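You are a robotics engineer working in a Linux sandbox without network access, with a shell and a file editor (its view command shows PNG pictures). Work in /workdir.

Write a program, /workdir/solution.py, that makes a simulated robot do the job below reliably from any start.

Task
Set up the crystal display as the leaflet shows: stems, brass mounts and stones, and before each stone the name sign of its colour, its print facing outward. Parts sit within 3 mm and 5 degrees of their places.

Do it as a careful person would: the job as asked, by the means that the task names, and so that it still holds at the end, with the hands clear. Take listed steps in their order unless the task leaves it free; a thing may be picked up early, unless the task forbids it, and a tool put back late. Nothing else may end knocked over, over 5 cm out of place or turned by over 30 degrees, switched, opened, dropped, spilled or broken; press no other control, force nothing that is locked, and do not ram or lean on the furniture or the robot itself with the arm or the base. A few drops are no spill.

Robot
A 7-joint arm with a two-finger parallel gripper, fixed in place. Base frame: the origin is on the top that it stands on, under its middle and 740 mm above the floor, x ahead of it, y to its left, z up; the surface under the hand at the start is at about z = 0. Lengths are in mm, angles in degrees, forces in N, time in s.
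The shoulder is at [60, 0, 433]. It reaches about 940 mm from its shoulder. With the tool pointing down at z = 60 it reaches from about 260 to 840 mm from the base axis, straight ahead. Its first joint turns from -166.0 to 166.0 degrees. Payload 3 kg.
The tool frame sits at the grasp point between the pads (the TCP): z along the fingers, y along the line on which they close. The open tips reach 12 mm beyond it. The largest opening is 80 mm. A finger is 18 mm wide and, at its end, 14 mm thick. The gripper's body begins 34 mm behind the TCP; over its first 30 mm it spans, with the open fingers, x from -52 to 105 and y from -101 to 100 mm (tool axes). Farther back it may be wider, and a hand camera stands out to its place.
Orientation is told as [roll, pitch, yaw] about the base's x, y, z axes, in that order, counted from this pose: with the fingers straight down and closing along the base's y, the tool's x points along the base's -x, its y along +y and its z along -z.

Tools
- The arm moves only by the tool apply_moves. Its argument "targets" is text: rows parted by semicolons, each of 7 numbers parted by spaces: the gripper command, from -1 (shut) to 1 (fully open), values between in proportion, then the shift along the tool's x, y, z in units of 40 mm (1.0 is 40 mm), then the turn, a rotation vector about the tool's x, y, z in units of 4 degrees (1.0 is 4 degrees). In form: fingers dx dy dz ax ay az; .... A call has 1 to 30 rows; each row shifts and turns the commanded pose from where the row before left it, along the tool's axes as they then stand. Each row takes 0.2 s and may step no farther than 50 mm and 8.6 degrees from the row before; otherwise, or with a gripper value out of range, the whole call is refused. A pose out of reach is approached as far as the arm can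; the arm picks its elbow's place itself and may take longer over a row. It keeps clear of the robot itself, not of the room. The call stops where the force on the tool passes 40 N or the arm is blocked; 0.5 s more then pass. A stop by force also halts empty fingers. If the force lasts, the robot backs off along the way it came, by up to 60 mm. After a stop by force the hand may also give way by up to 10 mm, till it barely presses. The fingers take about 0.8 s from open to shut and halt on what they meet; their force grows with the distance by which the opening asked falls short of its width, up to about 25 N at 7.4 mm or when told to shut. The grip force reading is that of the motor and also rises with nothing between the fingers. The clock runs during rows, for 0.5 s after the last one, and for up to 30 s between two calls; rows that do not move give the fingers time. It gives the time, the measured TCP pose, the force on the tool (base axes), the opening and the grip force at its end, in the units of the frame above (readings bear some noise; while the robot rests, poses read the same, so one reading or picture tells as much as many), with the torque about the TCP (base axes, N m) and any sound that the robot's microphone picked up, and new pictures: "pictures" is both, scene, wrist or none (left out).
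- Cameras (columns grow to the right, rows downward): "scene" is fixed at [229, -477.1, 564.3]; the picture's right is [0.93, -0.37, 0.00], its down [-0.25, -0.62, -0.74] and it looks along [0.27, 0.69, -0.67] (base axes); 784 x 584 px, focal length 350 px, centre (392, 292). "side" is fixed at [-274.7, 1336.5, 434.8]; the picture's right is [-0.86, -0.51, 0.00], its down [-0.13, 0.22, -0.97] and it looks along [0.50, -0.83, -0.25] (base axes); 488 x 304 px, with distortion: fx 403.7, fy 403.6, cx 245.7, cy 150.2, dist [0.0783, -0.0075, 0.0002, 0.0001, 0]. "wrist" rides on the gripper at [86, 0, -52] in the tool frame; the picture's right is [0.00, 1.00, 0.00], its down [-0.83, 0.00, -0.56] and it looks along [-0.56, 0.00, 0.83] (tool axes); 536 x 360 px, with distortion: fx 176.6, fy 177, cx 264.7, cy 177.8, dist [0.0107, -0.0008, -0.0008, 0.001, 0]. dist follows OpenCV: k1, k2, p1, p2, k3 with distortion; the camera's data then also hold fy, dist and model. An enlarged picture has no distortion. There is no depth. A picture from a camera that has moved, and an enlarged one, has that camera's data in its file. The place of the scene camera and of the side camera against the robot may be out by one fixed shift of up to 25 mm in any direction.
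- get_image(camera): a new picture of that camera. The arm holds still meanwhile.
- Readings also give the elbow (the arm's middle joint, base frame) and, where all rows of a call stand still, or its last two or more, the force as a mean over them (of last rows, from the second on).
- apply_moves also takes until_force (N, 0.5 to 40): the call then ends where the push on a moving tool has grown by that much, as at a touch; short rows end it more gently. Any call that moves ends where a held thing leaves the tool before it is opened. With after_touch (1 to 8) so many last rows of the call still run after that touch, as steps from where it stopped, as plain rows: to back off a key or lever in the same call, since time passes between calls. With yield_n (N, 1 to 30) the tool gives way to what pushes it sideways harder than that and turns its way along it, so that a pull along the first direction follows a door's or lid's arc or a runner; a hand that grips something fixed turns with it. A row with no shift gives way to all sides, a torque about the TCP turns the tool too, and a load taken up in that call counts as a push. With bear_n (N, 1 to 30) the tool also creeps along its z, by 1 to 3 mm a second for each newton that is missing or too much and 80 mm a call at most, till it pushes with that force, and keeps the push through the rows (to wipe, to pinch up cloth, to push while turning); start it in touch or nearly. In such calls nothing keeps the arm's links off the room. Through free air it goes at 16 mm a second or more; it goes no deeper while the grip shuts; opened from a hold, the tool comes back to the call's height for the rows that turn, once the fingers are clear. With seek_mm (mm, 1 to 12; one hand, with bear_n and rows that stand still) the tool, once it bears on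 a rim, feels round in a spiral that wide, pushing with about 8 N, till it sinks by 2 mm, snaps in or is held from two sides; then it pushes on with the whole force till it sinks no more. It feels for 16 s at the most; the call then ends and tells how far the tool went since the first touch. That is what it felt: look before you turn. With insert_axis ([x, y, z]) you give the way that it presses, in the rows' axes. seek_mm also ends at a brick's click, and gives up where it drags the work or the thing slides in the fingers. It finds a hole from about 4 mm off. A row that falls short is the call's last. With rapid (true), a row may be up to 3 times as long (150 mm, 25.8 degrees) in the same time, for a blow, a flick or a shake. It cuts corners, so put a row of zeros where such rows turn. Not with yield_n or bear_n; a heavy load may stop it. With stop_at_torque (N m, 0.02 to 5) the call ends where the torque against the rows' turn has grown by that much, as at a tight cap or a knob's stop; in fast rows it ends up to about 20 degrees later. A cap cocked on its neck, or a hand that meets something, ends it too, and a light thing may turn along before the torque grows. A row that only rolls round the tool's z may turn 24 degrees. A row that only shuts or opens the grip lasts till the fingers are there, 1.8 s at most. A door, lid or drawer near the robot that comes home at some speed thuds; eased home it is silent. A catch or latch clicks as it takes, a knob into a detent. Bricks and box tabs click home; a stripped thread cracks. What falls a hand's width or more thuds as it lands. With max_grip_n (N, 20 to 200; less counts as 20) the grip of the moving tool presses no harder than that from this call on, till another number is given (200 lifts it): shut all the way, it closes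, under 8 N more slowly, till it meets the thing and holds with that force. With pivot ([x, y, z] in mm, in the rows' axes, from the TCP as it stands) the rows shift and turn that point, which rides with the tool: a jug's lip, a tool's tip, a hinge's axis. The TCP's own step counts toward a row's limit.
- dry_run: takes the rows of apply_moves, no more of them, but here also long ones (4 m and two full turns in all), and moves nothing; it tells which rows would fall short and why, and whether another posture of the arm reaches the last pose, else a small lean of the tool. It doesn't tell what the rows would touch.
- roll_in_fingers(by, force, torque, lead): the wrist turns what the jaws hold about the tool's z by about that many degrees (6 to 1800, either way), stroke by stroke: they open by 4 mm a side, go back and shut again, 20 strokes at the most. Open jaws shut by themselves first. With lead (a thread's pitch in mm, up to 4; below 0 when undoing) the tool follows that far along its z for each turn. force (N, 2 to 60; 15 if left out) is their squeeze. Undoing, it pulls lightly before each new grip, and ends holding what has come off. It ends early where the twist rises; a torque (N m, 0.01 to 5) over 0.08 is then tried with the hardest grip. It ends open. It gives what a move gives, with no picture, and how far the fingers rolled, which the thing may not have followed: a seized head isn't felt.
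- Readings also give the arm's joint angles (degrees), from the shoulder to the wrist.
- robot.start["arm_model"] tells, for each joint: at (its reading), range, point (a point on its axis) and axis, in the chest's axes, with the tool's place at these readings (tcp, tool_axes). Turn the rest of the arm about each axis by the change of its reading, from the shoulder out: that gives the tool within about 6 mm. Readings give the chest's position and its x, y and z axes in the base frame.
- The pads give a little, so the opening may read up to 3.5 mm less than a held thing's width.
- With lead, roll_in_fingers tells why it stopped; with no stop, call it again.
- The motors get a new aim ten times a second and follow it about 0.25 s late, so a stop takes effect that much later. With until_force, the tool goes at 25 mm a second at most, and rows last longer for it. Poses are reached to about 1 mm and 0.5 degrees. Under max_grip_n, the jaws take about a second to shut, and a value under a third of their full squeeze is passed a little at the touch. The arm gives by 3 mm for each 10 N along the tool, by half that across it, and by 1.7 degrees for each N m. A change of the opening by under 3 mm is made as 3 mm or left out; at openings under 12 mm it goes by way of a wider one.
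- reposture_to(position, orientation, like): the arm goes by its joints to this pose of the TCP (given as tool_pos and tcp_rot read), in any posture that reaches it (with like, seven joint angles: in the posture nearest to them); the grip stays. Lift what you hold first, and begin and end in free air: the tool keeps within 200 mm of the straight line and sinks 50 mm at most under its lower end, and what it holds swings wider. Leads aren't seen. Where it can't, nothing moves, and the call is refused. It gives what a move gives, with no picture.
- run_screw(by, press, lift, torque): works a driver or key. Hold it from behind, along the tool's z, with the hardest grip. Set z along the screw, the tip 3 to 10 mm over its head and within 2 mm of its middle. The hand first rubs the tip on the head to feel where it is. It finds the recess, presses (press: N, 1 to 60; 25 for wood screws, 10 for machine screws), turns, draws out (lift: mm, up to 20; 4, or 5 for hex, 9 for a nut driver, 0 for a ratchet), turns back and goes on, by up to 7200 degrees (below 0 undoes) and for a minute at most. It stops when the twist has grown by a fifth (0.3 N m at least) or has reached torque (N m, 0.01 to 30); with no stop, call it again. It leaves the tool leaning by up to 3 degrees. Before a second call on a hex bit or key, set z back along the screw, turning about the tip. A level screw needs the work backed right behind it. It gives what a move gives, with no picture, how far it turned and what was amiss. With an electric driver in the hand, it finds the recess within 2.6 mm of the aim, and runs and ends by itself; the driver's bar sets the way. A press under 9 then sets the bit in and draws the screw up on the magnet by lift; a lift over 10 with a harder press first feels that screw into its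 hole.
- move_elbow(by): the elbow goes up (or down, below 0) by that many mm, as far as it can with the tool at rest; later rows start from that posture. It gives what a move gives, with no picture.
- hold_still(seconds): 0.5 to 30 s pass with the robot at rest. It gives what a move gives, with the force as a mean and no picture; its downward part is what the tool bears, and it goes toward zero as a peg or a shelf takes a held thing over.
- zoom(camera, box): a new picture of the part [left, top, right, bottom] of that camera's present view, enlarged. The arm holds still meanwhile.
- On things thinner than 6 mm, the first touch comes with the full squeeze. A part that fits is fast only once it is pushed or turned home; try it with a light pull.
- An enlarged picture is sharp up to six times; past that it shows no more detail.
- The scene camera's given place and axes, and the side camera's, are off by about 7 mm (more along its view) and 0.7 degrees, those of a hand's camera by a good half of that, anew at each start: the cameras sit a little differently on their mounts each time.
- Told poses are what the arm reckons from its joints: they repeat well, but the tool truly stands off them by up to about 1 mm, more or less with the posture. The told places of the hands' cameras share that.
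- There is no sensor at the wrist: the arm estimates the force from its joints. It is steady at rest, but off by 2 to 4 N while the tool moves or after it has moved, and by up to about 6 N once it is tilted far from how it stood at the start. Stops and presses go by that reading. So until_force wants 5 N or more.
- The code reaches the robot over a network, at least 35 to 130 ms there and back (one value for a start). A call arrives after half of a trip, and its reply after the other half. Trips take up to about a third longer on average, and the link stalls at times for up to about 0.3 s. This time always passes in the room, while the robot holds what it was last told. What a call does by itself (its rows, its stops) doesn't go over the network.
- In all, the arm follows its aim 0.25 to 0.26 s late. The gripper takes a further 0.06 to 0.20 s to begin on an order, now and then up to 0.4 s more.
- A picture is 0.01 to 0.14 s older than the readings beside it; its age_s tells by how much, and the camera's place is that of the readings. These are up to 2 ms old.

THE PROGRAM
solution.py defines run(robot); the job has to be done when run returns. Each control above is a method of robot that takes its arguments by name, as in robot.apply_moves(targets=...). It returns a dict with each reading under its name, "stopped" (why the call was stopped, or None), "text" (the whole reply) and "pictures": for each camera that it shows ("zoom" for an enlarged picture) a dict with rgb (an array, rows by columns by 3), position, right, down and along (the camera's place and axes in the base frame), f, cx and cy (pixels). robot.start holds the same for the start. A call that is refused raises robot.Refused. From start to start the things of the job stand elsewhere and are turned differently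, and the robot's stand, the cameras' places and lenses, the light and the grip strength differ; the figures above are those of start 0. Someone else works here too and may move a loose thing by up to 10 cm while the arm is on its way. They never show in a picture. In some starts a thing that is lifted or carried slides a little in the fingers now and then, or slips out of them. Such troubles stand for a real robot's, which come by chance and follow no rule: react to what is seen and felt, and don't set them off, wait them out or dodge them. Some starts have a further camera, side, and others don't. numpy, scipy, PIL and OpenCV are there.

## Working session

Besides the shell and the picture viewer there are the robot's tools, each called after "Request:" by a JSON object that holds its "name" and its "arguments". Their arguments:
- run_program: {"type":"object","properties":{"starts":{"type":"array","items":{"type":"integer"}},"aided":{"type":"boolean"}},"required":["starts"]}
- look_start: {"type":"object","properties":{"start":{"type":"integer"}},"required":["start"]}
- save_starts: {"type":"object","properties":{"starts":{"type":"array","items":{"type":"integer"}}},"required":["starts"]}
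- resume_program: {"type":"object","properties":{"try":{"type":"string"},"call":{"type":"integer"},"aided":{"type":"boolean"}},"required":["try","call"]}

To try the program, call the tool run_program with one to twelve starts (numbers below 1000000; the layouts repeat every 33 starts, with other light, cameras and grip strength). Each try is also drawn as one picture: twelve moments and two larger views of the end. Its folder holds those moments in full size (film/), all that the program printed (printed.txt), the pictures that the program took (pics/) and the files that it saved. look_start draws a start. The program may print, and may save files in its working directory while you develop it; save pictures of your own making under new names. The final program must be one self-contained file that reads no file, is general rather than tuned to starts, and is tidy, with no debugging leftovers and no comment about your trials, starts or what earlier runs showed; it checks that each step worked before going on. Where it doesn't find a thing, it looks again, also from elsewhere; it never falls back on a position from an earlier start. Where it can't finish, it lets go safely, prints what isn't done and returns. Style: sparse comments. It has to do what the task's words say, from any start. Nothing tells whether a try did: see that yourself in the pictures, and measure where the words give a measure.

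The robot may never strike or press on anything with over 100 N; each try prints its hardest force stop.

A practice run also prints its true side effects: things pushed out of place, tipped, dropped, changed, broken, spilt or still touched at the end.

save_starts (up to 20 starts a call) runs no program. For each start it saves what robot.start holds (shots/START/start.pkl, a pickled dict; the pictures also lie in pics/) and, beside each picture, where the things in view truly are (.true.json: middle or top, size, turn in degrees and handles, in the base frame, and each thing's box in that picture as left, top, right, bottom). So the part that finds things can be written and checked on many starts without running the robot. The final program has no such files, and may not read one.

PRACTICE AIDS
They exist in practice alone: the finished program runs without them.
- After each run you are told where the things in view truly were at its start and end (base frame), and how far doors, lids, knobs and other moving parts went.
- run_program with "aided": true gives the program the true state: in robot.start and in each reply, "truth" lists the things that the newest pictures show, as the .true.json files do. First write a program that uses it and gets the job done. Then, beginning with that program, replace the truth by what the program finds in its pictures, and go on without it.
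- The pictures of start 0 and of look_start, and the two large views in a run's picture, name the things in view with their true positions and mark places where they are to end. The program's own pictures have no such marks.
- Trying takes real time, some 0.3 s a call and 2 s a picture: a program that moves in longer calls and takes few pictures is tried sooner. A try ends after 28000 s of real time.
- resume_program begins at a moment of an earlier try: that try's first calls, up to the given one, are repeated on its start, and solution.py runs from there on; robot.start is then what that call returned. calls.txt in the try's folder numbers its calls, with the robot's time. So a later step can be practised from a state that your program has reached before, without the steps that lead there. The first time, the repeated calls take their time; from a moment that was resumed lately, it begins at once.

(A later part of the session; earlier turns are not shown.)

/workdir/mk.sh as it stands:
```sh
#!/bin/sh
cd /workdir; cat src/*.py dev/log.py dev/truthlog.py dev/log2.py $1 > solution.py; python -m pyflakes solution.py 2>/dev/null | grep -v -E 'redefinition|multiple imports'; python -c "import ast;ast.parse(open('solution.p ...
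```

```bash
cd /workdir; ./mk.sh; cat src/10_kin.py src/20_view.py src/30_shapes.py
```

```text
import contextlib
import itertools
from typing import NamedTuple

import cv2
import numpy as np
from scipy import ndimage, optimize, signal
from scipy.spatial import ConvexHull, KDTree
from scipy.spatial.transform import Rotation

# ---------------------------------------------------------------- poses

X, Y, Z = np.eye(3)
DOWN = np.diag([-1.0, 1.0, -1.0])


def unit(v):
    v = np.asarray(v, float)
    return v / np.maximum(np.linalg.norm(v, axis=-1, keepdims=True), 1e-12)


def turn(axis, deg):
    return Rotation.from_rotvec(np.asarray(axis, float) * deg, degrees=True).as_matrix()


def pose(p=(0, 0, 0), R=None):
    T = np.eye(4)
    T[:3, 3] = p
    if R is not None:
        T[:3, :3] = R
    return T


def upright(x, y, z=0.0, yaw=0.0):
    return pose((x, y, z), turn(Z, yaw))


def inv(T):
    return pose(-T[:3, :3].T @ T[:3, 3], T[:3, :3].T)


def apply(T, pts):
    return np.asarray(pts, float) @ T[:3, :3].T + T[:3, 3]


def shifted(T, d):
    return pose(T[:3, 3] + d, T[:3, :3])


def twist(v):
    """Pose from a shift in mm and a rotation vector in degrees."""
    return pose(v[:3], turn(v[3:], 1.0))


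def rotvec(R):
    return Rotation.from_matrix(R).as_rotvec(degrees=True)


def yaw_of(T):
    return np.degrees(np.arctan2(T[1, 0], T[0, 0]))


def angle(a, b):
    return np.degrees(np.arccos(np.clip(unit(a) @ unit(b), -1, 1)))


def lean_of(T):
    return angle(T[:3, 2], Z)


def wrap(deg, period=360.0):
    return (deg + period / 2) % period - period / 2


# ---------------------------------------------------------------- arm kinematics

SHOULDER = np.array([60.0, 0.0, 433.0])
LINKS = [(0, 0, 0), (0, 0, -90), (0, 316, 90), (82.5, 0, 90), (-82.5, 384, -90), (0, 0, 90), (88, 207, 90)]
JOINT_MIN = np.array([-164.0, -70, -164, 6, -164, -33, -209])
JOINT_MAX = np.array([164.0, 99, 164, 174, 164, 179, 119])
JOINT_SIGN = np.array([1, 1, 1, -1, 1, -1, 1])
JOINT_ZERO = np.array([0, 0, 0, 0, 0, 180, 0])
FLIP = np.diag([-1.0, -1.0, 1.0])
QUARTER = {0: np.eye(3), 90: turn(X, 90).round(), -90: turn(X, -90).round()}


def about_z(rad):
    R = np.zeros(np.shape(rad) + (3, 3))
    R[..., 0, 0] = R[..., 1, 1] = np.cos(rad)
    R[..., 1, 0] = np.sin(rad)
    R[..., 0, 1] = -R[..., 1, 0]
    R[..., 2, 2] = 1
    return R


def link_frames(q):
    """Origins (n, 7, 3) and axes (n, 7, 3, 3) of the links; the last is the tool."""
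    t = np.radians(np.atleast_2d(q) * JOINT_SIGN + JOINT_ZERO)
    p, R = np.tile(SHOULDER, (len(t), 1)), np.tile(np.eye(3), (len(t), 1, 1))
    origins, axes = [], []
    for k, (a, d, alpha) in enumerate(LINKS):
        p = p + a * R[:, :, 0]
        R = R @ QUARTER[alpha] @ about_z(t[:, k])
        p = p + d * R[:, :, 2]
        origins.append(p)
        axes.append(R)
    axes[-1] = axes[-1] @ FLIP
    return np.stack(origins, 1), np.stack(axes, 1)


def tool_pose(q):
    p, R = link_frames(q)
    return pose(p[0, 6], R[0, 6])


def joint_room(q):
    return np.minimum(q - JOINT_MIN, JOINT_MAX - q)


def postures(T, step=3.0):
    """All joint sets that reach a tool pose, sampled over the last joint."""
    q7 = np.radians(np.tile(np.arange(JOINT_MIN[6], JOINT_MAX[6], step), 2))
    branch = np.repeat([1, -1], len(q7) // 2)
    R6 = T[:3, :3] @ FLIP @ about_z(-q7) @ QUARTER[-90]
    V = T[:3, 3] - 207 * T[:3, 2] - 88 * R6[:, :, 0] - SHOULDER
    upper, fore = np.hypot(82.5, 316), np.hypot(82.5, 384)
    bend = ((V ** 2).sum(1) - upper ** 2 - fore ** 2) / (2 * upper * fore)
    q4 = -np.arccos(np.clip(bend, -1, 1)) - np.arctan2(82.5, 316) - np.arctan2(82.5, 384)
    vx = 82.5 * np.cos(q4) + 316 * np.sin(q4) - 82.5
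    vy = -82.5 * np.sin(q4) + 316 * np.cos(q4) + 384
    V6 = np.einsum('nij,ni->nj', R6, V)
    ratio = vy / np.maximum(np.hypot(V6[:, 0], V6[:, 1]), 1e-9)
    q6 = np.arctan2(V6[:, 0], V6[:, 1]) + branch * np.arccos(np.clip(ratio, -1, 1))
    R5 = R6 @ about_z(-q6) @ QUARTER[-90]
    V5 = np.einsum('nij,ni->nj', R5, V)
    q5 = np.arctan2(-V5[:, 1] * np.sign(vx), V5[:, 0] * np.sign(vx))
    R3 = R5 @ about_z(-q5) @ QUARTER[90] @ about_z(-q4) @ QUARTER[-90]
    found = []
    for s in (1, -1):
        q1 = np.arctan2(s * R3[:, 1, 2], s * R3[:, 0, 2])
        q2 = s * np.arccos(np.clip(R3[:, 2, 2], -1, 1))
        q3 = np.arctan2(s * R3[:, 2, 1], -s * R3[:, 2, 0])
        q = (np.degrees(np.stack([q1, q2, q3, q4, q5, q6, q7], 1)) - JOINT_ZERO) * JOINT_SIGN
        q[:, :6] = wrap(q[:, :6])
        found.append(q[(abs(bend) < 1) & (abs(ratio) < 1) & (joint_room(q).min(1) > 0)])
    return np.concatenate(found)


def track(q, T, rounds=5):
    """Carries joint sets to a nearby tool pose by the least joint motion; also gives the miss in mm."""
    q = np.atleast_2d(q).astype(float)
    for k in range(rounds + 1):
        p, R = link_frames(q)
        spin = Rotation.from_matrix(T[:3, :3] @ R[:, 6].transpose(0, 2, 1)).as_rotvec()
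        error = np.concatenate([T[:3, 3] - p[:, 6], 300 * spin], 1)
        if k == rounds or abs(error).max() < 0.02:
            return q, np.linalg.norm(error, axis=1)
        axis = R[:, :, :, 2] * JOINT_SIGN[:, None]
        J = np.concatenate([np.cross(axis, p[:, 6:] - p), 300 * axis], 2)
        pull = np.linalg.solve(J.transpose(0, 2, 1) @ J + 9 * np.eye(6), error[..., None])
        q = np.clip(q + np.clip(np.degrees(J @ pull)[..., 0], -20, 20), JOINT_MIN, JOINT_MAX)


# ---------------------------------------------------------------- pictures

CAMERA = pose((86, 0, -52), np.stack([Y, unit([-0.8262, 0, -0.5634]), unit([-0.5634, 0, 0.8262])], 1))


class Block(NamedTuple):
    """A box, or a cylinder about its z, by its pose and half sizes."""
    T: np.ndarray
    half: np.ndarray
    round: bool = False

    def moved(self, T):
        return self._replace(T=T @ self.T)

    def grown(self, by):
        return self._replace(half=self.half + by)

    def distance(self, pts):
        c = abs((pts - self.T[:3, 3]) @ self.T[:3, :3])
        if self.round:
            out = np.stack([np.hypot(c[..., 0], c[..., 1]), c[..., 2]], -1) - self.half[1:]
        else:
            out = c - self.half
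        return np.sqrt((np.maximum(out, 0) ** 2).sum(-1)) + np.minimum(out.max(-1), 0)

    def entry(self, eye, pts):
        """At which fraction of the way from eye to each point the block begins, if it is on that line."""
        o = (eye - self.T[:3, 3]) @ self.T[:3, :3]
        d = (pts - eye) @ self.T[:3, :3]
        d = np.where(abs(d) < 1e-9, 1e-9, d)
        a, b = (-self.half - o) / d, (self.half - o) / d
        near, far = np.minimum(a, b).max(-1), np.maximum(a, b).min(-1)
        if self.round:
            dd = (d[..., :2] ** 2).sum(-1)
            mid = -(d[..., :2] @ o[:2]) / dd
            span = np.sqrt(np.maximum(mid ** 2 - (o[:2] @ o[:2] - self.half[0] ** 2) / dd, 0))
            near, far = np.maximum(near, mid - span), np.minimum(far, mid + span)
        return np.where((near < far) & (far > 0), near, np.inf)

    def hides(self, eye, pts):
        return self.entry(eye, pts) < 1


def box(low, high):
    low, high = np.array(low, float), np.array(high, float)
    return Block(pose((low + high) / 2), (high - low) / 2)


def under(z):
    return box((-3000, -3000, -100), (3000, 3000, z))


def drum(radius, low, high, x=0.0, y=0.0):
    return Block(pose((x, y, (low + high) / 2)), np.array([radius, radius, (high - low) / 2]), True)


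def hand_blocks(opening):
    blocks = [box((-23, -104, -100), (23, 104, -32))]
    for s in (-1, 1):
        blocks.append(Block(pose((0, s * (opening / 2 + 7.5), 2.5)), np.array([10.0, 8, 10])))
        blocks.append(Block(pose((0, s * (opening / 2 + 16), -21)), np.array([11.5, 12, 14])))
    return blocks


class View:
    """A picture of the wrist camera, with the pose it was taken from."""

    def __init__(self, picture, tool, opening):
        self.rgb = np.ascontiguousarray(picture['rgb'])
        axes = np.stack([picture['right'], picture['down'], picture['along']], 1)
        self.told = pose(picture['position'], Rotation.from_matrix(axes).as_matrix())
        self.focal = np.array([picture['f'], picture.get('fy', picture['f'])], float)
        self.centre = np.array([picture['cx'], picture['cy']], float) - 0.5
        self.dist = np.array(picture.get('dist', np.zeros(5)), float)
        self.size = np.array(self.rgb.shape[1::-1])
        self.tool, self.opening = tool, opening
        self.smooth = cv2.GaussianBlur(self.rgb.astype(np.float32), (0, 0), 0.7)
        self.mount(np.eye(4))

    def mount(self, error):
        self.T = self.told @ error
        self.eye = self.T[:3, 3]
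        return self

    def project(self, pts):
        c = (pts - self.eye) @ self.T[:3, :3]
        n = c[..., :2] / np.maximum(c[..., 2:], 1e-3)
        if self.dist.any():
            k1, k2, p1, p2, _ = self.dist
            x, y = np.clip(n[..., 0], -3, 3), np.clip(n[..., 1], -3, 3)
            r2 = x * x + y * y
            k = 1 + k1 * r2 + k2 * r2 * r2
            n = np.stack([x * k + 2 * p1 * x * y + p2 * (r2 + 2 * x * x),
                          y * k + p1 * (r2 + 2 * y * y) + 2 * p2 * x * y], -1)
        return np.clip(n * self.focal + self.centre, -2e4, 2e4)

    def rays(self, uv):
        K = np.array([[self.focal[0], 0, self.centre[0]], [0, self.focal[1], self.centre[1]], [0, 0, 1]])
        n = cv2.undistortPoints(np.asarray(uv, float).reshape(-1, 1, 2), K, self.dist).reshape(-1, 2)
        return unit(np.c_[n, np.ones(len(n))]) @ self.T[:3, :3].T

    def on_level(self, uv, z):
        d = self.rays(uv)
        return self.eye + d * (z - self.eye[2]) / np.minimum(d[:, 2:], -1e-3)

    def inside(self, uv, border=1):
        return ((uv >= border) & (uv <= self.size - 1 - border)).all(-1)

    def sees(self, pts, blocks=()):
        seen = self.inside(self.project(pts), 2)
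        for block in [b.moved(self.tool) for b in hand_blocks(self.opening)] + list(blocks):
            seen &= ~block.hides(self.eye, pts)
        return seen

    def sample(self, uv, image=None):
        image = self.smooth if image is None else image
        flat = uv.reshape(-1, uv.shape[-2], 2).astype(np.float32)
        out = cv2.remap(image, flat, None, cv2.INTER_LINEAR, borderMode=cv2.BORDER_REPLICATE)
        return out.reshape(uv.shape[:-1] + image.shape[2:])

    def colours(self, pts):
        return self.sample(self.project(pts))


# ---------------------------------------------------------------- shapes

def ring(radius, z, sides=48, x=0.0, y=0.0, phase=0.0):
    a = np.radians(phase + np.arange(sides) * 360 / sides)
    return np.stack([x + radius * np.cos(a), y + radius * np.sin(a), np.full(sides, float(z))], 1)


def lathe(profile, sides=48, phase=0.0):
    return np.concatenate([ring(r, z, sides if r else 1, phase=phase) for r, z in profile])


def frame(x0, x1, y0, y1, z):
    return np.array([[x0, y0, z], [x1, y0, z], [x1, y1, z], [x0, y1, z]], float)


def corners(block):
    x, y, z = block.half
    return apply(block.T, np.concatenate([frame(-x, x, -y, y, -z), frame(-x, x, -y, y, z)]))


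class Shape:
    """Convex bodies and loops drawn on their faces (anticlockwise from outside), with enclosing blocks."""

    def __init__(self, bodies, blocks, loops=(), crease=0.5):
        self.bodies, self.blocks, self.loops, self.planes = bodies, blocks, loops, []
        edges = []
        for points in bodies:
            hull = ConvexHull(points)
            face, side = np.nonzero(hull.neighbors > np.arange(len(hull.simplices))[:, None])
            n1, n2 = hull.equations[face, :3], hull.equations[hull.neighbors[face, side], :3]
            a, b = (points[hull.simplices[face, (side + k) % 3]] for k in (1, 2))
            fold = (n1 * n2).sum(1)
            edges.append(np.c_[a, b, n1, n2, crease * (fold < 0.93)][fold < 0.99999])
            self.planes.append(np.unique(hull.equations.round(5), axis=0))
        for loop in loops:
            normal = unit(np.cross(loop[1] - loop[0], loop[2] - loop[1]))
            edges.append(np.c_[loop, np.roll(loop, 1, 0), np.tile(np.r_[normal, normal, 1], (len(loop), 1))])
        self.edges = np.concatenate(edges)
        self.points = np.concatenate(bodies)
        self.faces = np.unique(ConvexHull(self.points).equations[:, :3].round(5), axis=0)
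        self.height = self.points[:, 2].max()
        self.middle = (self.points.min(0) + self.points.max(0)) / 2
        self.radius = np.linalg.norm(self.points - self.middle, axis=1).max()

    def hides(self, eye, pts):
        hidden = np.zeros(len(pts), bool)
        for planes in self.planes:
            slope = (pts - eye) @ planes[:, :3].T
            cut = -(planes[:, :3] @ eye + planes[:, 3] + 0.15) / np.where(abs(slope) < 1e-9, 1e-9, slope)
            near, far = np.where(slope < 0, cut, 0).max(1), np.where(slope < 0, 1, cut).min(1)
            hidden |= near < np.minimum(far, 1)
        return hidden

    def skin(self, count):
        """Points that are spread evenly over the edges."""
        pts = np.linspace(self.edges[:, :3], self.edges[:, 3:6], 13).reshape(-1, 3)
        apart, picks = np.linalg.norm(pts - self.middle, axis=1) + 1000, []
        for _ in range(count):
            picks.append(pts[apart.argmax()])
            apart = np.minimum(apart, np.linalg.norm(pts - picks[-1], axis=1))
        return np.array(picks)

    def over(self, axis):
        """Half a turn about the middle."""
        return pose(self.middle) @ pose(R=turn(axis, 180)) @ pose(-self.middle)

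    def outline(self, eye, spacing):
        """Points, directions and weights of the edges seen from eye (all in the shape's frame)."""
        e = self.edges
        front = [((eye - e[:, :3]) * e[:, k:k + 3]).sum(1) > 0 for k in (6, 9)]
        worth = np.where(front[0] != front[1], 1.0, (front[0] & front[1]) * e[:, 12])
        e, worth = e[worth > 0], worth[worth > 0]
        count = np.ceil(np.linalg.norm(e[:, 3:6] - e[:, :3], axis=1) / spacing).astype(int)
        part = (np.arange(count.sum()) - np.repeat(count.cumsum() - count, count) + 0.5) / np.repeat(count, count)
        e, worth, count = (np.repeat(v, count, 0) for v in (e, worth, count))
        run = e[:, 3:6] - e[:, :3]
        pts = e[:, :3] + part[:, None] * run
        way = unit(np.where(e[:, 12:] > 0, run, np.cross(e[:, 6:9] + e[:, 9:12], eye - pts)))
        weight = worth * np.linalg.norm(np.cross(way, unit(eye - pts)), axis=1) * abs((run * way).sum(1)) / count
        keep = weight > 0.02
        if len(self.planes) > 1:
            keep &= ~self.hides(eye, pts)
        return pts[keep], way[keep], weight[keep]


def slab(depth, length, low, high, loops=()):
    block = box((-depth / 2, -length / 2, low), (depth / 2, length / 2, high))
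    return Shape([corners(block)], [block], loops)


def stem_shape(length):
    return Shape([lathe([(4, 0), (5, 1), (5, length - 1.2), (4, length)], 32)], [drum(5, 0, length)], crease=0.3)


def prism(sides, shoulder, height):
    return Shape([lathe([(15.35, 0), (14.55, shoulder), (0, height)], sides)], [drum(15.3, 0, height)])


def egg(radius, middle, half, taper):
    a = np.radians(np.arange(-48, 90, 9.2))
    profile = np.c_[radius * np.cos(a) * (1 - taper * np.sin(a)), middle + half * np.sin(a)]
    bodies = [lathe(list(profile) + [(0, middle + half)], 40), lathe([(15.1, 0), (15.1, 5.7)], 40)]
    return Shape(bodies, [drum(radius + 0.3, 6, middle + half), drum(15.2, 0, 6)], crease=0)


# The base's frame: x from its front to its back, y to the left, origin under the middle.
BASE_TOP = 32.0
HOLE_X, SLOT_X = 18.0, -34.0
PLACES = 62.0 * np.arange(2, -3, -1)
BASE = slab(110, 320, 2, BASE_TOP,
            [ring(r, BASE_TOP, 24, HOLE_X, y) for y in PLACES for r in (5.2, 8.5)]
            + [frame(SLOT_X - 2.3, SLOT_X + 2.3, y - 25.3, y + 25.3, BASE_TOP) for y in PLACES])
STEM_RACK = slab(60, 250, 2, 37, [ring(6.3, 37, 24, 0, y) for y in range(-100, 101, 50)])
SIGN_RACK = slab(210, 75, 2, 20, [frame(x - 3.15, x + 3.15, -26.1, 26.1, 20) for x in range(-80, 81, 40)])
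STEM_SEATS = [pose((0, 50 * k, 12)) for k in range(-2, 3)]
SIGN_SEATS = [pose((40 * k, 0, 11)) for k in range(-2, 3)]

MAT_HALF = np.array([378.0, 578.5])
MAT = slab(*2 * MAT_HALF, 0, 0.2)

SHEET_WIDTH, SHEET_HEIGHT, SHEET_LEAN = 424.0, 304.0, 29.5
SHEET = pose(R=turn(Y, SHEET_LEAN - 90))
LEAFLET = Shape([apply(SHEET, corners(box((0, -SHEET_WIDTH / 2, -1), (SHEET_HEIGHT, SHEET_WIDTH / 2, 0))))],
                [box((0, -SHEET_WIDTH / 2, -120), (SHEET_HEIGHT, SHEET_WIDTH / 2, 0)).moved(SHEET)])
LEAFLET_FOOT = box((0, -210, 0), (190, 210, 3))

PLATE = box((-200, -135, 70), (150, 215, 100))
COVERED = box((-200, -105, -50), (120, 185, 100))
STAND = [PLATE, drum(110, 0, 70), drum(35, 100, 1500, -172, 170), drum(75, 100, 245, 60),
         box((-100, -98, 100), (60, 98, 240))]
GUARDED = [PLATE.grown(1), drum(102, 100, 270, 60)]


class Grip(NamedTuple):
    """Where the fingers close: their turn about the part's axis, the spot on the part and its width there.

    The spot lies at pad (across, along) on the fingers; with a drop the part is let go that far above its seat.
    With a roll of 90 degrees they close along the axis."""
    yaw: float
    height: float
    width: float
    cost: float = 0.0
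    aside: float = 0.0
    pad: tuple = (0, 0)
    drop: float = 0.0
    roll: float = 0.0

    @property
    def spot(self):
        return turn(Z, self.yaw) @ [self.aside, 0, self.height]

    @property
    def perches(self):
        """Whether the fingers may come down on a sign's neighbours before it is home."""
        return self.drop > 0 and self.width > 20

    def held(self, tilt):
        """The part's pose in the tool, which leans by the tilt about its closing line."""
        R = turn(Z, self.yaw) @ turn(X, self.roll) @ turn(Y, tilt) @ DOWN
        return inv(pose(self.spot - R @ [self.pad[0], 0, self.pad[1]], R))


class Kind(NamedTuple):
    """A sort of part: its shape, the turns that leave it the same, its grips and how deep it sits in its seat."""
    name: str
    shape: Shape
    turns: np.ndarray
    grips: list
    depth: float

    @property
    def round(self):
        return self.turns is ANY


def every(step):
    return np.arange(0, 360, step, dtype=float)


def with_tips(*grips):
    """The grips, also with the part nearer to the fingers' tips and corners."""
    return [g._replace(pad=pad, cost=g.cost + cost) for g in grips
            for pad, cost in (((0, 0), 0), ((0, 6), 1), ((5, 7), 3), ((-5, 7), 3))]


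def sign_grips():
    faces = with_tips(*[Grip(90, 28, 4, 2 * (aside != 0), aside) for aside in (0, -17, 17)])
    faces.append(Grip(90, 28, 4, 1.5, pad=(0, 12), drop=6))
    ends = [Grip(0, 28, 50, 2.5), Grip(0, 28, 50, 6, pad=(0, 12), drop=9), Grip(0, 6, 50, 5),
            Grip(0, 17, 34, 4, roll=90)]
    return [g._replace(yaw=g.yaw + flip) for g in faces + ends for flip in (0, 180)]


def crystal(sides, shoulder, height, grip):
    grips = [Grip(45, grip, 20.9)] if sides == 4 else [Grip(0, grip, 25.6), Grip(90, grip, 29.4, 2.5)]
    return Kind('stone', prism(sides, shoulder, height), every(360 / sides), with_tips(*grips), 6.0)


ANY = every(15)
PRINT = np.array([[-2.0, 24, 11], [-2, -24, 11], [-2, -24, 33], [-2, 24, 33]])
SIGN = Kind('sign', slab(4, 50, 0, 34, [PRINT]), every(360), sign_grips(), 9.0)
STEM_LENGTHS = (60, 60, 90, 90, 120)
STEM_GRIPS = {22: 0, 14: 0.3, 5: 1.5, 34: 2.5, 50: 3}
STEMS = {n: Kind('stem', stem_shape(n), ANY, [Grip(0, n - h, 10, c) for h, c in STEM_GRIPS.items() if n - h > 30], 18.0)
         for n in set(STEM_LENGTHS)}
MOUNT = Kind('mount', Shape([lathe([(12, 14), (19.5, 20), (19.5, 26.2)]), lathe([(12, 0), (12, 14)])],
                            [drum(19.5, 18, 26.2), drum(12, 0, 18)], [ring(16.5, 26.2), ring(5.3, 0, 24)[::-1]]),
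             ANY, with_tips(Grip(0, 23, 39)) + [Grip(0, 5, 24, 5, pad=(0, 8))], 12.0)
STONES = {
    'purple': crystal(6, 48, 66, 37),
    'pink': Kind('stone', egg(21.7, 22, 21.6, 0), ANY, with_tips(Grip(0, 23, 43)), 6.0),
    'green': Kind('stone', egg(20, 27, 30.7, 0.077), ANY, with_tips(Grip(0, 27, 40)), 6.0),
    'blue': crystal(4, 58, 70, 42),
    'yellow': crystal(6, 32, 52, 24),
}
LOOSE = [(MOUNT, None)] + [(kind, colour) for colour, kind in STONES.items()]
INVENTORY = LOOSE + LOOSE[:1] * 4 + [(SIGN, colour) for colour in STONES] + [(STEMS[n], None) for n in STEM_LENGTHS]
HUES = {'purple': 280, 'pink': 352, 'green': 140, 'blue': 226, 'yellow': 42}
```

```bash
cd /workdir; cat src/50_plan.py src/55_grasp.py
```

```text
# ---------------------------------------------------------------- keeping clear

# Balls (x, y, z, radius) that cover the arm, by link, and the hand, in the tool's frame.
ARM_BALLS = {
    2: [(0, 0, -200, 62), (0, 0, -130, 60), (0, 0, -70, 60)],
    3: [(0, 0, -55, 60), (0, 0, 55, 60), (-50, 50, 0, 60)],
    4: [(0, 0, -280, 60), (0, 10, -220, 60), (0, 55, -165, 45), (0, 78, -115, 38), (0, 82, -65, 40),
        (0, 60, 0, 60), (0, 90, 0, 46)],
    5: [(0, 0, 8, 52), (44, 0, 5, 50), (88, 40, 0, 48), (88, -10, 0, 47)],
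}
HAND_BALLS = np.array(
    [(x, y, -45, 11) for x in (-9, 0, 9) for y in np.linspace(-91, 91, 15)]
    + [(0, y, z, 21) for y in np.linspace(-83, 83, 9) for z in (-62, -82)]
    + [(-41, y, z, 13.5) for y in (-7, 7) for z in (-52, -68)]
    + [(88, -6, -61, 19), (88, 6, -61, 19), (58, 0, -77, 11), (40, 0, -84, 11), (0, 0, -96, 32), (0, 0, -125, 46),
       (0, 0, -155, 45), (0, -66, -122, 25), (0, 60, -118, 16), (0, 90, -105, 14)], float)
FINGER_BALLS = np.array([(x, y, z, 5) for x in (-4.5, 4.5) for y in (5, 9.5) for z in (7.5, -2)]
                        + [(0, 11, -12, 9.5), (0, 15, -24, 11.5)], float)
ARM_LINK = np.concatenate([[k] * len(b) for k, b in ARM_BALLS.items()])
ARM_SPOT = np.concatenate([np.array(b, float) for b in ARM_BALLS.values()])
FAR = 60.0


def finger_balls(opening):
    one = FINGER_BALLS + [0, opening / 2, 0, 0]
    return np.r_[one, one * [1, -1, 1, 1]]


def hand_balls(opening):
    return np.r_[HAND_BALLS, finger_balls(opening)]


OPEN_HAND = np.r_[HAND_BALLS, finger_balls(80) + [0, 0, 0, 3]]


def balls_of(shape, T):
    """Balls that fill a shape."""
    balls = []
    for block in shape.blocks:
        r = min(block.half.min(), 7.0)
        steps = [np.linspace(r - h, h - r, int(np.ceil((h - r) / 4)) + 1) for h in block.half]
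        pts = np.stack(np.meshgrid(*steps), -1).reshape(-1, 3)
        if block.round:
            pts = np.concatenate([ring(block.half[0] - r, z, 12 if block.half[0] > r else 1) for z in steps[2]])
        balls.append(np.c_[apply(T @ block.T, pts), np.full(len(pts), r)])
    return np.concatenate(balls)


def gaps(pts, radii, blocks):
    """Least distance of each set of balls (n, balls, 3) from the blocks, up to FAR."""
    least = np.full(len(pts), FAR)
    if not len(pts):
        return least
    middle = pts.mean(1)
    size = (np.linalg.norm(pts - middle[:, None], axis=-1) + radii).max(1)
    for block in blocks:
        near = block.distance(middle) - size < least
        if near.any():
            least[near] = np.minimum(least[near], (block.distance(pts[near]) - radii).min(1))
    return least


def carried(balls, origins, axes):
    return balls[:, :3] @ axes.transpose(0, 2, 1) + origins[:, None]


def hand_gaps(poses, balls, blocks):
    poses = np.reshape(poses, (-1, 4, 4))
    return gaps(carried(balls, poses[:, :3, 3], poses[:, :3, :3]), balls[:, 3], blocks)


def free_gaps(poses, balls, blocks):
    """Like hand_gaps, with the zone round its stand that the robot keeps its hand out of, as if that were open."""
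    return np.minimum(hand_gaps(poses, balls, blocks), hand_gaps(poses, OPEN_HAND, GUARDED))


def segment_gaps(pts, radii, a, b, radius):
    run = (b - a)[:, None]
    part = np.clip(((pts - a[:, None]) * run).sum(-1) / (run ** 2).sum(-1), 0, 1)
    return (np.linalg.norm(pts - a[:, None] - part[..., None] * run, axis=-1) - radii).min(1) - radius


def arm_gaps(q, blocks):
    """Clearance of the arm's links from the blocks, and of wrist and hand from the arm."""
    p, R = link_frames(q)
    pts = p[:, ARM_LINK] + np.einsum('nbij,bj->nbi', R[:, ARM_LINK], ARM_SPOT[:, :3])
    least = gaps(pts, ARM_SPOT[:, 3], blocks)
    big = HAND_BALLS[HAND_BALLS[:, 3] > 13]
    hand = carried(big, p[:, 6], R[:, 6])
    ends = np.concatenate([pts[:, -7:], hand], 1)
    radii = np.r_[ARM_SPOT[-7:, 3], big[:, 3]]
    across = 65 * R[:, 1, :, 2]
    for a, b, radius in ((p[:, 0] - 200 * Z, p[:, 0], 66), (p[:, 0] - across, p[:, 0] + across, 78),
                         (p[:, 0], p[:, 2], 66)):
        least = np.minimum(least, segment_gaps(ends, radii, a, b, radius))
    return np.minimum(least, segment_gaps(hand, big[:, 3], p[:, 4] - 120 * R[:, 4, :, 2], p[:, 3], 55))


def posture_costs(q):
    room = joint_room(q)
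    return ((np.maximum(0, 1 - room / [25, 25, 25, 12, 25, 25, 25]) ** 2).sum(1) * 3
            + (q[:, 2] / 110) ** 2 + (q[:, 4] / 110) ** 2 + (q[:, 4] / 120) ** 6
            + (np.maximum(0, abs(q[:, 0]) - 100) / 50) ** 2)


def best_postures(poses, blocks, start=None, count=1):
    """Postures for the last of a row of nearby tool poses from which the others can be tracked.

    Each comes as (cost, joints at every pose)."""
    q = postures(poses[0])
    q = q[joint_room(q).min(1) > 2.5]
    if not len(q):
        return []
    q = q[np.argsort(posture_costs(q))[:70]]
    cost, trail = np.zeros(len(q)), np.zeros((len(q), 0, 7))
    for k, T in enumerate(poses):
        miss = 0
        if k:
            q, miss = track(q, T)
        gap = arm_gaps(q, blocks)
        keep = (miss < 0.5) & (joint_room(q).min(1) > 2.5) & (gap > 8)
        if not keep.any():
            return []
        cost = np.maximum(cost, posture_costs(q) + 2 * np.maximum(0, 1 - gap / 40) ** 2)[keep]
        q, trail = q[keep], np.concatenate([trail, q[:, None]], 1)[keep]
    cost = cost + (abs(trail[:, -1] - trail[:, 0]).max(1) / 50) ** 2
    if start is not None:
        cost = cost + abs(q - start) @ [1, 1, 1, 1, 1, 1, 0.5] / 400
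    picks = []
    for i in np.argsort(cost):
        if len(picks) < count and all(abs(q[i] - t[-1]).max() > 30 for _, t in picks):
            picks.append((cost[i], trail[i]))
    return picks


class Router:
    """Finds ways through joint space that keep arm, hand and load off the blocks."""

    def __init__(self, balls, blocks, below):
        self.balls, self.blocks = balls, blocks + below
        self.rng = np.random.default_rng(1)

    def gaps(self, q):
        p, R = link_frames(q)
        poses = np.zeros((len(p), 4, 4))
        poses[:, :3, :3], poses[:, :3, 3] = R[:, 6], p[:, 6]
        least = np.minimum(free_gaps(poses, self.balls, self.blocks), arm_gaps(q, self.blocks))
        return np.where(poses[:, 2, 2] > 0.3, -1, least)

    def clear(self, a, b):
        q = np.linspace(a, b, int(abs(b - a) @ [0.9, 0.9, 0.7, 0.7, 0.3, 0.3, 0.15]) + 3)
        need = np.full(len(q), self.margin)
        for end, gap in self.ends:
            need = np.minimum(need, gap - 1.5 + 0.6 * abs(q - end).max(1))
        return all((self.gaps(q[k::4]) >= need[k::4]).all() for k in (2, 0, 1, 3) if k < len(q))

    def lifted(self, q, height):
        T = tool_pose(q)
        for z in np.arange(T[2, 3] + 40, height + 39, 40):
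            T[2, 3] = z
            inward = T[:3, 3] - SHOULDER
            T[:2, 3] += unit(inward[:2]) * np.clip(400 - np.hypot(*inward[:2]), -1, 1) * 12
            higher, miss = track(q, T)
            if miss[0] < 30:
                q = np.clip(higher[0], JOINT_MIN + 3, JOINT_MAX - 3)
        return q

    def route(self, start, goal):
        self.ends = [(q, self.gaps(q)[0]) for q in (start, goal)]
        for self.margin in (22.0, 12.0):
            for height in (0, 130, 190, 250, 320, 400):
                way = [start, self.lifted(start, height), self.lifted(goal, height), goal]
                if all(self.clear(a, b) for a, b in zip(way, way[1:])):
                    return self.shortened(way)
            way = self.explore(start, goal)
            if way:
                return self.shortened(way)
        return None

    def explore(self, start, goal):
        trees = [[(start, None)], [(goal, None)]]
        for k in range(260):
            mix = self.rng.uniform()
            aim = mix * start + (1 - mix) * goal + self.rng.normal(0, 1, 7) * [25, 25, 25, 25, 30, 30, 20]
            aim = np.clip(aim, JOINT_MIN + 5, JOINT_MAX - 5)
            tips = []
            for tree in trees[::1 if k % 2 else -1]:
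                node = min(tree, key=lambda n: abs(n[0] - aim).sum())
                reach = min(1, (400 if tips else 30) / max(abs(aim - node[0]).max(), 1e-6))
                aim = node[0] + reach * (aim - node[0])
                if not self.clear(node[0], aim):
                    break
                tree.append((aim, node))
                tips.append(tree[-1])
            if len(tips) == 2:
                halves = [[], []]
                for half, node in zip(halves, tips[::1 if k % 2 else -1]):
                    while node:
                        half.append(node[0])
                        node = node[1]
                return halves[0][::-1] + halves[1][1:]
        return None

    def shortened(self, way):
        short, i = [way[0]], 0
        while i < len(way) - 1:
            i = next(j for j in range(len(way) - 1, i, -1) if j == i + 1 or self.clear(way[i], way[j]))
            if abs(way[i] - short[-1]).max() > 1e-6:
                short.append(way[i])
        return short


# ---------------------------------------------------------------- choosing grasps

HOVER = 22.0


def shortfall(gap, enough):
    return np.maximum(0, 1 - gap / enough) ** 2


def within_reach(poses):
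    wrist = poses[:, :3, 3] - 207 * poses[:, :3, 2]
    return np.linalg.norm(wrist - SHOULDER, axis=1) < 810


class Visit(NamedTuple):
    """How the tool takes or sets down a part; both ways lead from that spot out into free air."""
    cost: float
    turn: float
    at: np.ndarray
    empty: list
    loaded: list
    q_empty: np.ndarray
    q_loaded: np.ndarray


class Site:
    """A pose at which a part is taken or set down, among the things around it."""

    def __init__(self, scene, part, T, rise, margin, seat=None, avoid=()):
        self.kind, self.T, self.rise, self.margin, self.seat, self.avoid = part.kind, T, rise, margin, seat, avoid
        self.blocks, self.low = scene.blocks(part) + scene.room, [scene.low]
        self.own = [b.moved(T) for b in part.shape.blocks]
        self.turned = np.array([T @ upright(0, 0, 0, t) for t in part.kind.turns])

    def drop(self, grip):
        return 0.0 if self.seat is None else grip.drop

    def screen(self, grip, helds):
        """Tool poses for each hold and each turn of the part, and what they cost the hand alone."""
        poses = (self.turned @ np.linalg.inv(helds)[:, None]).reshape(-1, 4, 4)
        poses[:, 2, 3] += self.drop(grip)
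        tilt = np.degrees(np.arccos(np.clip(-poses[:, 2, 2], -1, 1)))
        costs = np.where((tilt < 72) & (abs(poses[:, 2, 1]) < 0.35) & within_reach(poses), (tilt / 42) ** 2, np.inf)
        costs += 6 * abs(poses[:, 2, 1])
        for T, price in self.avoid:
            costs[(abs(poses - T)[:, :3] < [0.2, 0.2, 0.2, 20]).all((1, 2))] += price
        for balls, blocks, least, price in (
                (finger_balls(grip.width + 2 * self.margin), self.blocks, 0.8, lambda gap: 2 * shortfall(gap, 5)),
                (HAND_BALLS, self.blocks, 2.5, lambda gap: 3 * shortfall(gap, 10) + shortfall(gap, 30)),
                (OPEN_HAND, GUARDED, 0.8, lambda gap: shortfall(gap, 8)),
                (HAND_BALLS, self.own * (self.seat is None), 1.5, lambda gap: 0)):
            i = np.isfinite(costs)
            gap = hand_gaps(poses[i], balls, blocks)
            costs[i] += np.where(gap > least, price(gap), np.inf)
        return poses.reshape(len(helds), -1, 4, 4), costs.reshape(len(helds), -1)

    def leg(self, start, way, balls, load, blocks):
        """The end of a straight way out into free air, its least clearance and its length."""
        steps = np.arange(0, 230, 10.0)
        poses = np.array([shifted(start, way * s) for s in steps])
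        gap, free = free_gaps(poses, balls, blocks), hand_gaps(poses, balls, self.low)
        if load is not None:
            gap = np.minimum(gap, hand_gaps(poses, load, self.blocks))
            free = np.minimum(free, hand_gaps(poses, load, self.low))
        passable = np.minimum.accumulate(gap) > 0.8
        k = np.argmax(np.minimum(np.minimum(gap, free), 22) * (steps > 10) - 0.03 * steps - 99 * ~passable)
        price = steps[k] / 300 + 2 * shortfall(min(gap[k], free[k]), 20) + 2 * shortfall(gap[:k + 1].min(), 6)
        return poses[k], price if passable[k] and gap[k] > 6 else np.inf

    def hidden(self, tool, held):
        """How much of the seat the camera can't see from a tool pose."""
        pts = self.seat + ring(12, 0, 8)
        eye = (tool @ CAMERA)[:3, 3]
        blocks = [b.moved(tool @ held) for b in self.kind.shape.blocks] + [b.grown(-1) for b in self.blocks]
        return np.any([b.hides(eye, pts) for b in blocks], 0).mean()

    def ways(self, at, held, grip):
        spread, shut = hand_balls(grip.width + 2 * self.margin), hand_balls(grip.width)
        pts = apply(held, self.kind.shape.points)
        depth = -pts[abs(pts[:, 0]) < max(abs(pts[:, 0]).min() + 1, 30), 2].min()
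        back = shifted(at, -max(depth + 20, 12) * at[:3, 2])
        risen = shifted(at, (self.rise - self.drop(grip)) * Z)
        if min(free_gaps(np.linspace(at, back, 6), spread, self.blocks).min(),
               free_gaps(np.linspace(at, risen, 6), shut, self.blocks).min()) < 0.8:
            return None
        cost, paths = 0.0, []
        for start, balls, load, blocks in ((back, spread, None, self.blocks + self.own),
                                           (risen, shut, balls_of(self.kind.shape, held), self.blocks)):
            options = []
            for way in (Z, -at[:3, 2], unit(Z - at[:3, 2]))[:1 + 2 * (at[2, 2] > -0.995)]:
                end, price = self.leg(start, way, balls, load, blocks)
                if load is not None and self.seat is not None:
                    price += 3 * min(self.hidden(T, held) for T in (start, end)) ** 2
                options.append((price, [start, end]))
            price, path = min(options, key=lambda o: o[0])
            cost, paths = cost + price, paths + [path]
        return (cost, paths) if cost < np.inf else None

    def visit(self, grip, held, start=None, limit=np.inf):
        """The best way to hold the part here, with the part at the pose held in the tool."""
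        (poses,), (costs,) = self.screen(grip, held[None])
        ranked = []
        for i in np.nonzero(costs < limit)[0]:
            found = best_postures([poses[i]], self.blocks, start)
            if found:
                ranked.append((costs[i] + found[0][0], i))
        best, tried = None, 0
        for floor, i in sorted(ranked):
            if floor > (best.cost if best else limit) or tried == 4:
                break
            ways = self.ways(poses[i], held, grip)
            if not ways:
                continue
            price, (empty, loaded) = ways
            chain = [poses[i]] + empty + empty[:1] + [poses[i]] + loaded
            for effort, trail in best_postures(chain, self.blocks, start):
                tried += 1
                if not best or costs[i] + price + effort < best.cost:
                    best = Visit(costs[i] + price + effort, self.kind.turns[i], poses[i], empty, loaded,
                                 trail[2], trail[-1])
        return best

    def hold(self, grip, tilt):
        """The part's pose in the tool, which keeps its fingertips off the top that the part lies on."""
        held, lean = grip.held(tilt), lean_of(self.T)
        if lean < 30:
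            return held
        slant = np.radians(np.sign(tilt) * (abs(tilt) - lean))
        up = np.array([np.sin(slant), 0, -np.cos(slant)])
        above = apply(self.T, grip.spot)[2] - apply(self.T, self.kind.shape.points)[:, 2].min()
        sunk = (apply(held, grip.spot) - [[9, 0, 12], [-9, 0, 12]]) @ up
        return shifted(held, -up * max(0.0, sunk.max() + 1.5 - above))


class Transfer(NamedTuple):
    cost: float
    grip: Grip
    held: np.ndarray
    take: Visit
    leave: Visit


def plan_transfer(source, target, start=None, patience=25):
    """The best grasp that serves at both sites; the awkward ones are tried only if the plain ones serve badly."""
    best, tilts = None, np.arange(-175, 180, 5)
    tilts = tilts[(abs(abs(tilts) - lean_of(source.T)) < 72) & (abs(abs(tilts) - lean_of(target.T)) < 72)]
    for plain in (True, False):
        options = []
        for grip in source.kind.grips:
            some = tilts[((tilts % 10 == 0) & (grip.cost < 2)) == plain]
            if len(some) and not (best and grip.cost > best.cost - 1.5):
                helds = np.array([source.hold(grip, tilt) for tilt in some])
                first, second = (site.screen(grip, helds)[1].min(1) for site in (source, target))
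                options += [(grip.cost + a + b, b, grip, held) for a, b, held in zip(first, second, helds)
                            if a + b < np.inf]
        for floor, rest, grip, held in sorted(options, key=lambda o: o[0])[:patience * (1 if plain else 3)]:
            limit = best.cost - grip.cost - 0.4 if best else np.inf
            if best and floor > best.cost - 1.2:
                break
            take = source.visit(grip, held, start, limit - rest - 0.4)
            leave = take and target.visit(grip, held, take.q_loaded, limit - take.cost)
            if leave and (not best or grip.cost + take.cost + leave.cost < best.cost):
                best = Transfer(grip.cost + take.cost + leave.cost, grip, held, take, leave)
        if best and best.cost < 5.5:
            break
    return best


def roominess(scene, part, pts):
    """How free and how easy to reach some spots on the mat are."""
    blocks = scene.blocks(part) + [b.grown(25) for b in scene.base.blocks]
    room = np.min([b.distance(pts * [1, 1, 0] + z * Z) for b in blocks for z in (15, 85)], 0)
    reach = abs(np.linalg.norm(pts[:, :2] - SHOULDER[:2], axis=1) - 470)
    return np.where(scene.on_mat(pts, 70), np.minimum(room, 130), -90) - 0.5 * np.maximum(reach - 90, 0)


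def pressed(part):
    """Signs and stems are drawn along under the fingertips; other parts are pushed from the side."""
    return part.kind.name in ('sign', 'stem')


def touches(scene, part, rng, count=12000):
    """Random tool poses with the shut fingers at a part, ways to go from there, and the spots that touch."""
    square = np.radians([yaw_of(t.T) for t in scene.things] + [np.degrees(np.arctan2(*part.T[1::-1, 2]))])
    headings = np.where(rng.random((2, count)) < 0.4, rng.uniform(0, 2 * np.pi, (2, count)),
                        rng.choice(square, (2, count)) + np.pi / 2 * rng.integers(0, 4, (2, count)))
    tilts = np.radians(rng.choice([0, 0, 0, 15, -15, 30, -30, 42, -42, 55, -55], count))
    poses, ways = np.tile(np.eye(4), (count, 1, 1)), about_z(headings[1])[:, :, 0]
    poses[:, :3, :3] = about_z(headings[0]) @ Rotation.from_rotvec(np.outer(tilts, Y)).as_matrix() @ DOWN
    tips = np.c_[np.where(tilts, -9 * np.sign(tilts), rng.uniform(-7, 7, count)), rng.uniform(-11, 11, count),
                 np.full(count, 12.0)]
    balls = rng.choice(balls_of(part.shape, part.T), count)
    if pressed(part):
        poses[:, :3, 3] = balls[:, :3] + balls[:, 3:] * Z - np.einsum('nij,nj->ni', poses[:, :3, :3], tips)
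        return poses, ways, tips
    poses[:, :3, 3] = balls[:, :3] - 22 * ways + rng.uniform(-10, 10, (count, 3))
    poses[:, 2, 3] = part.points[:, 2].min() + 1.5 + 12 * np.cos(tilts) + 9 * abs(np.sin(tilts))
    ahead = poses.copy()
    ahead[:, :3, 3] += 10 * ways
    before, after = (hand_gaps(p, finger_balls(0), part.blocks) for p in (poses, ahead))
    return [a[(before > 2) & (after < -2)] for a in (poses, ways, tips)]


def plan_push(scene, part, start, rng, far):
    """Joints to begin at and the tool poses of a stroke by which shut fingers move a part: far, or to more room."""
    blocks, balls, load = scene.blocks(part) + scene.room, hand_balls(0), balls_of(part.shape, part.T)
    steps = np.r_[0:20:4, 20:161:10].astype(float)
    poses, ways, tips = touches(scene, part, rng)
    clear, options = free_gaps(poses, balls, blocks), []

    def moved(T, shifts):
        return [shifted(T, s) for s in shifts]

    i = np.nonzero((clear > 1.2) & (hand_gaps(poses, HAND_BALLS, part.blocks) > 2))[0]
    for k in i[:500]:
        T, shifts = poses[k], np.outer(steps, ways[k])
        axis = part.T[:3, 2]
        lag = (shifts - np.outer(shifts @ axis, axis)) / 2 * (part.kind.name == 'stem')
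        free = ((free_gaps(moved(T, shifts), balls, blocks) > 1.2)
                & (hand_gaps(moved(pose(2 * Z), shifts - lag), load, blocks) > -1.5)
                & (abs(tips[k] - 12 * Z - lag @ T[:3, :3]) < [10.5, 14.5, 0.7]).all(1))
        room = roominess(scene, part, part.middle + shifts - lag)
        gain = room - room[0] + steps * far
        merits = np.where(np.minimum.accumulate(free) & (gain > 1.5), gain - 0.02 * steps, -np.inf)
        aside = abs(np.cross(ways[k], part.middle - T[:3, 3])[2]) * (0.05 if pressed(part) else 1)
        options.append((merits.max() + min(clear[k], 3) - aside - angle(T[:3, 2], -Z) / 15,
                        T, shifted(T, shifts[merits.argmax()])))
    lifts = np.outer(np.arange(0, 81, 10.0), Z)
    for merit, first, last in sorted(options, key=lambda o: -o[0])[:150]:
        if merit > -np.inf and min(free_gaps(moved(T, lifts), balls, blocks).min() for T in (first, last)) > 1.2:
            stroke = [shifted(first, lifts[-1]), first, last, shifted(last, lifts[-1])]
            for _, trail in best_postures(stroke[::-1], blocks, start):
                return trail[-1], stroke
    return None, None


def plan_view(scene, pts, distance, start, balls, wish):
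    """A posture from which the camera sees some points from about that far; wish prices the line of sight."""
    middle, blocks = pts.mean(0), scene.blocks() + scene.room
    options = []
    for yaw, tilt, scale in itertools.product(every(30), (-30, -10, 10, 30), (1, 1.35, 1.8)):
        R = turn(Z, yaw) @ turn(Y, tilt) @ DOWN
        for slant in (38, 20):
            sight = R @ turn(Y, -slant) @ Z
            T = pose(middle - sight * distance * scale - R @ CAMERA[:3, 3], R)
            options.append((wish(sight) + 3 * (scale - 1) + 0.4 * (slant < 30), T))
    poses = np.array([T for _, T in options])
    fine = within_reach(poses) & (free_gaps(poses, balls, blocks + [scene.low]) > 22)
    best = np.inf, None
    for cost, T in sorted((o for o, ok in zip(options, fine) if ok), key=lambda o: o[0]):
        if cost > best[0] - 0.3:
            break
        eye = (T @ CAMERA)[:3, 3]
        cost += 8 * np.any([b.grown(-1).hides(eye, pts) for b in blocks], 0).mean()
        if cost < best[0] - 0.3:
            for effort, trail in best_postures([T], blocks, start):
                best = min(best, (cost + effort, trail[0]), key=lambda b: b[0])
    return best[1]


def along(way, within=15):
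    return lambda sight: (angle(sight, way) / within) ** 2


def unlike(sights):
    return lambda sight: (angle(sight, -Z) / 50) ** 2 + 12 * sum(shortfall(angle(sight, s), 55) for s in sights)


def facing(*normals):
    return lambda sight: 25 * shortfall(max(-sight @ n for n in normals), 0.6) + (angle(sight, -Z) / 90) ** 2
```

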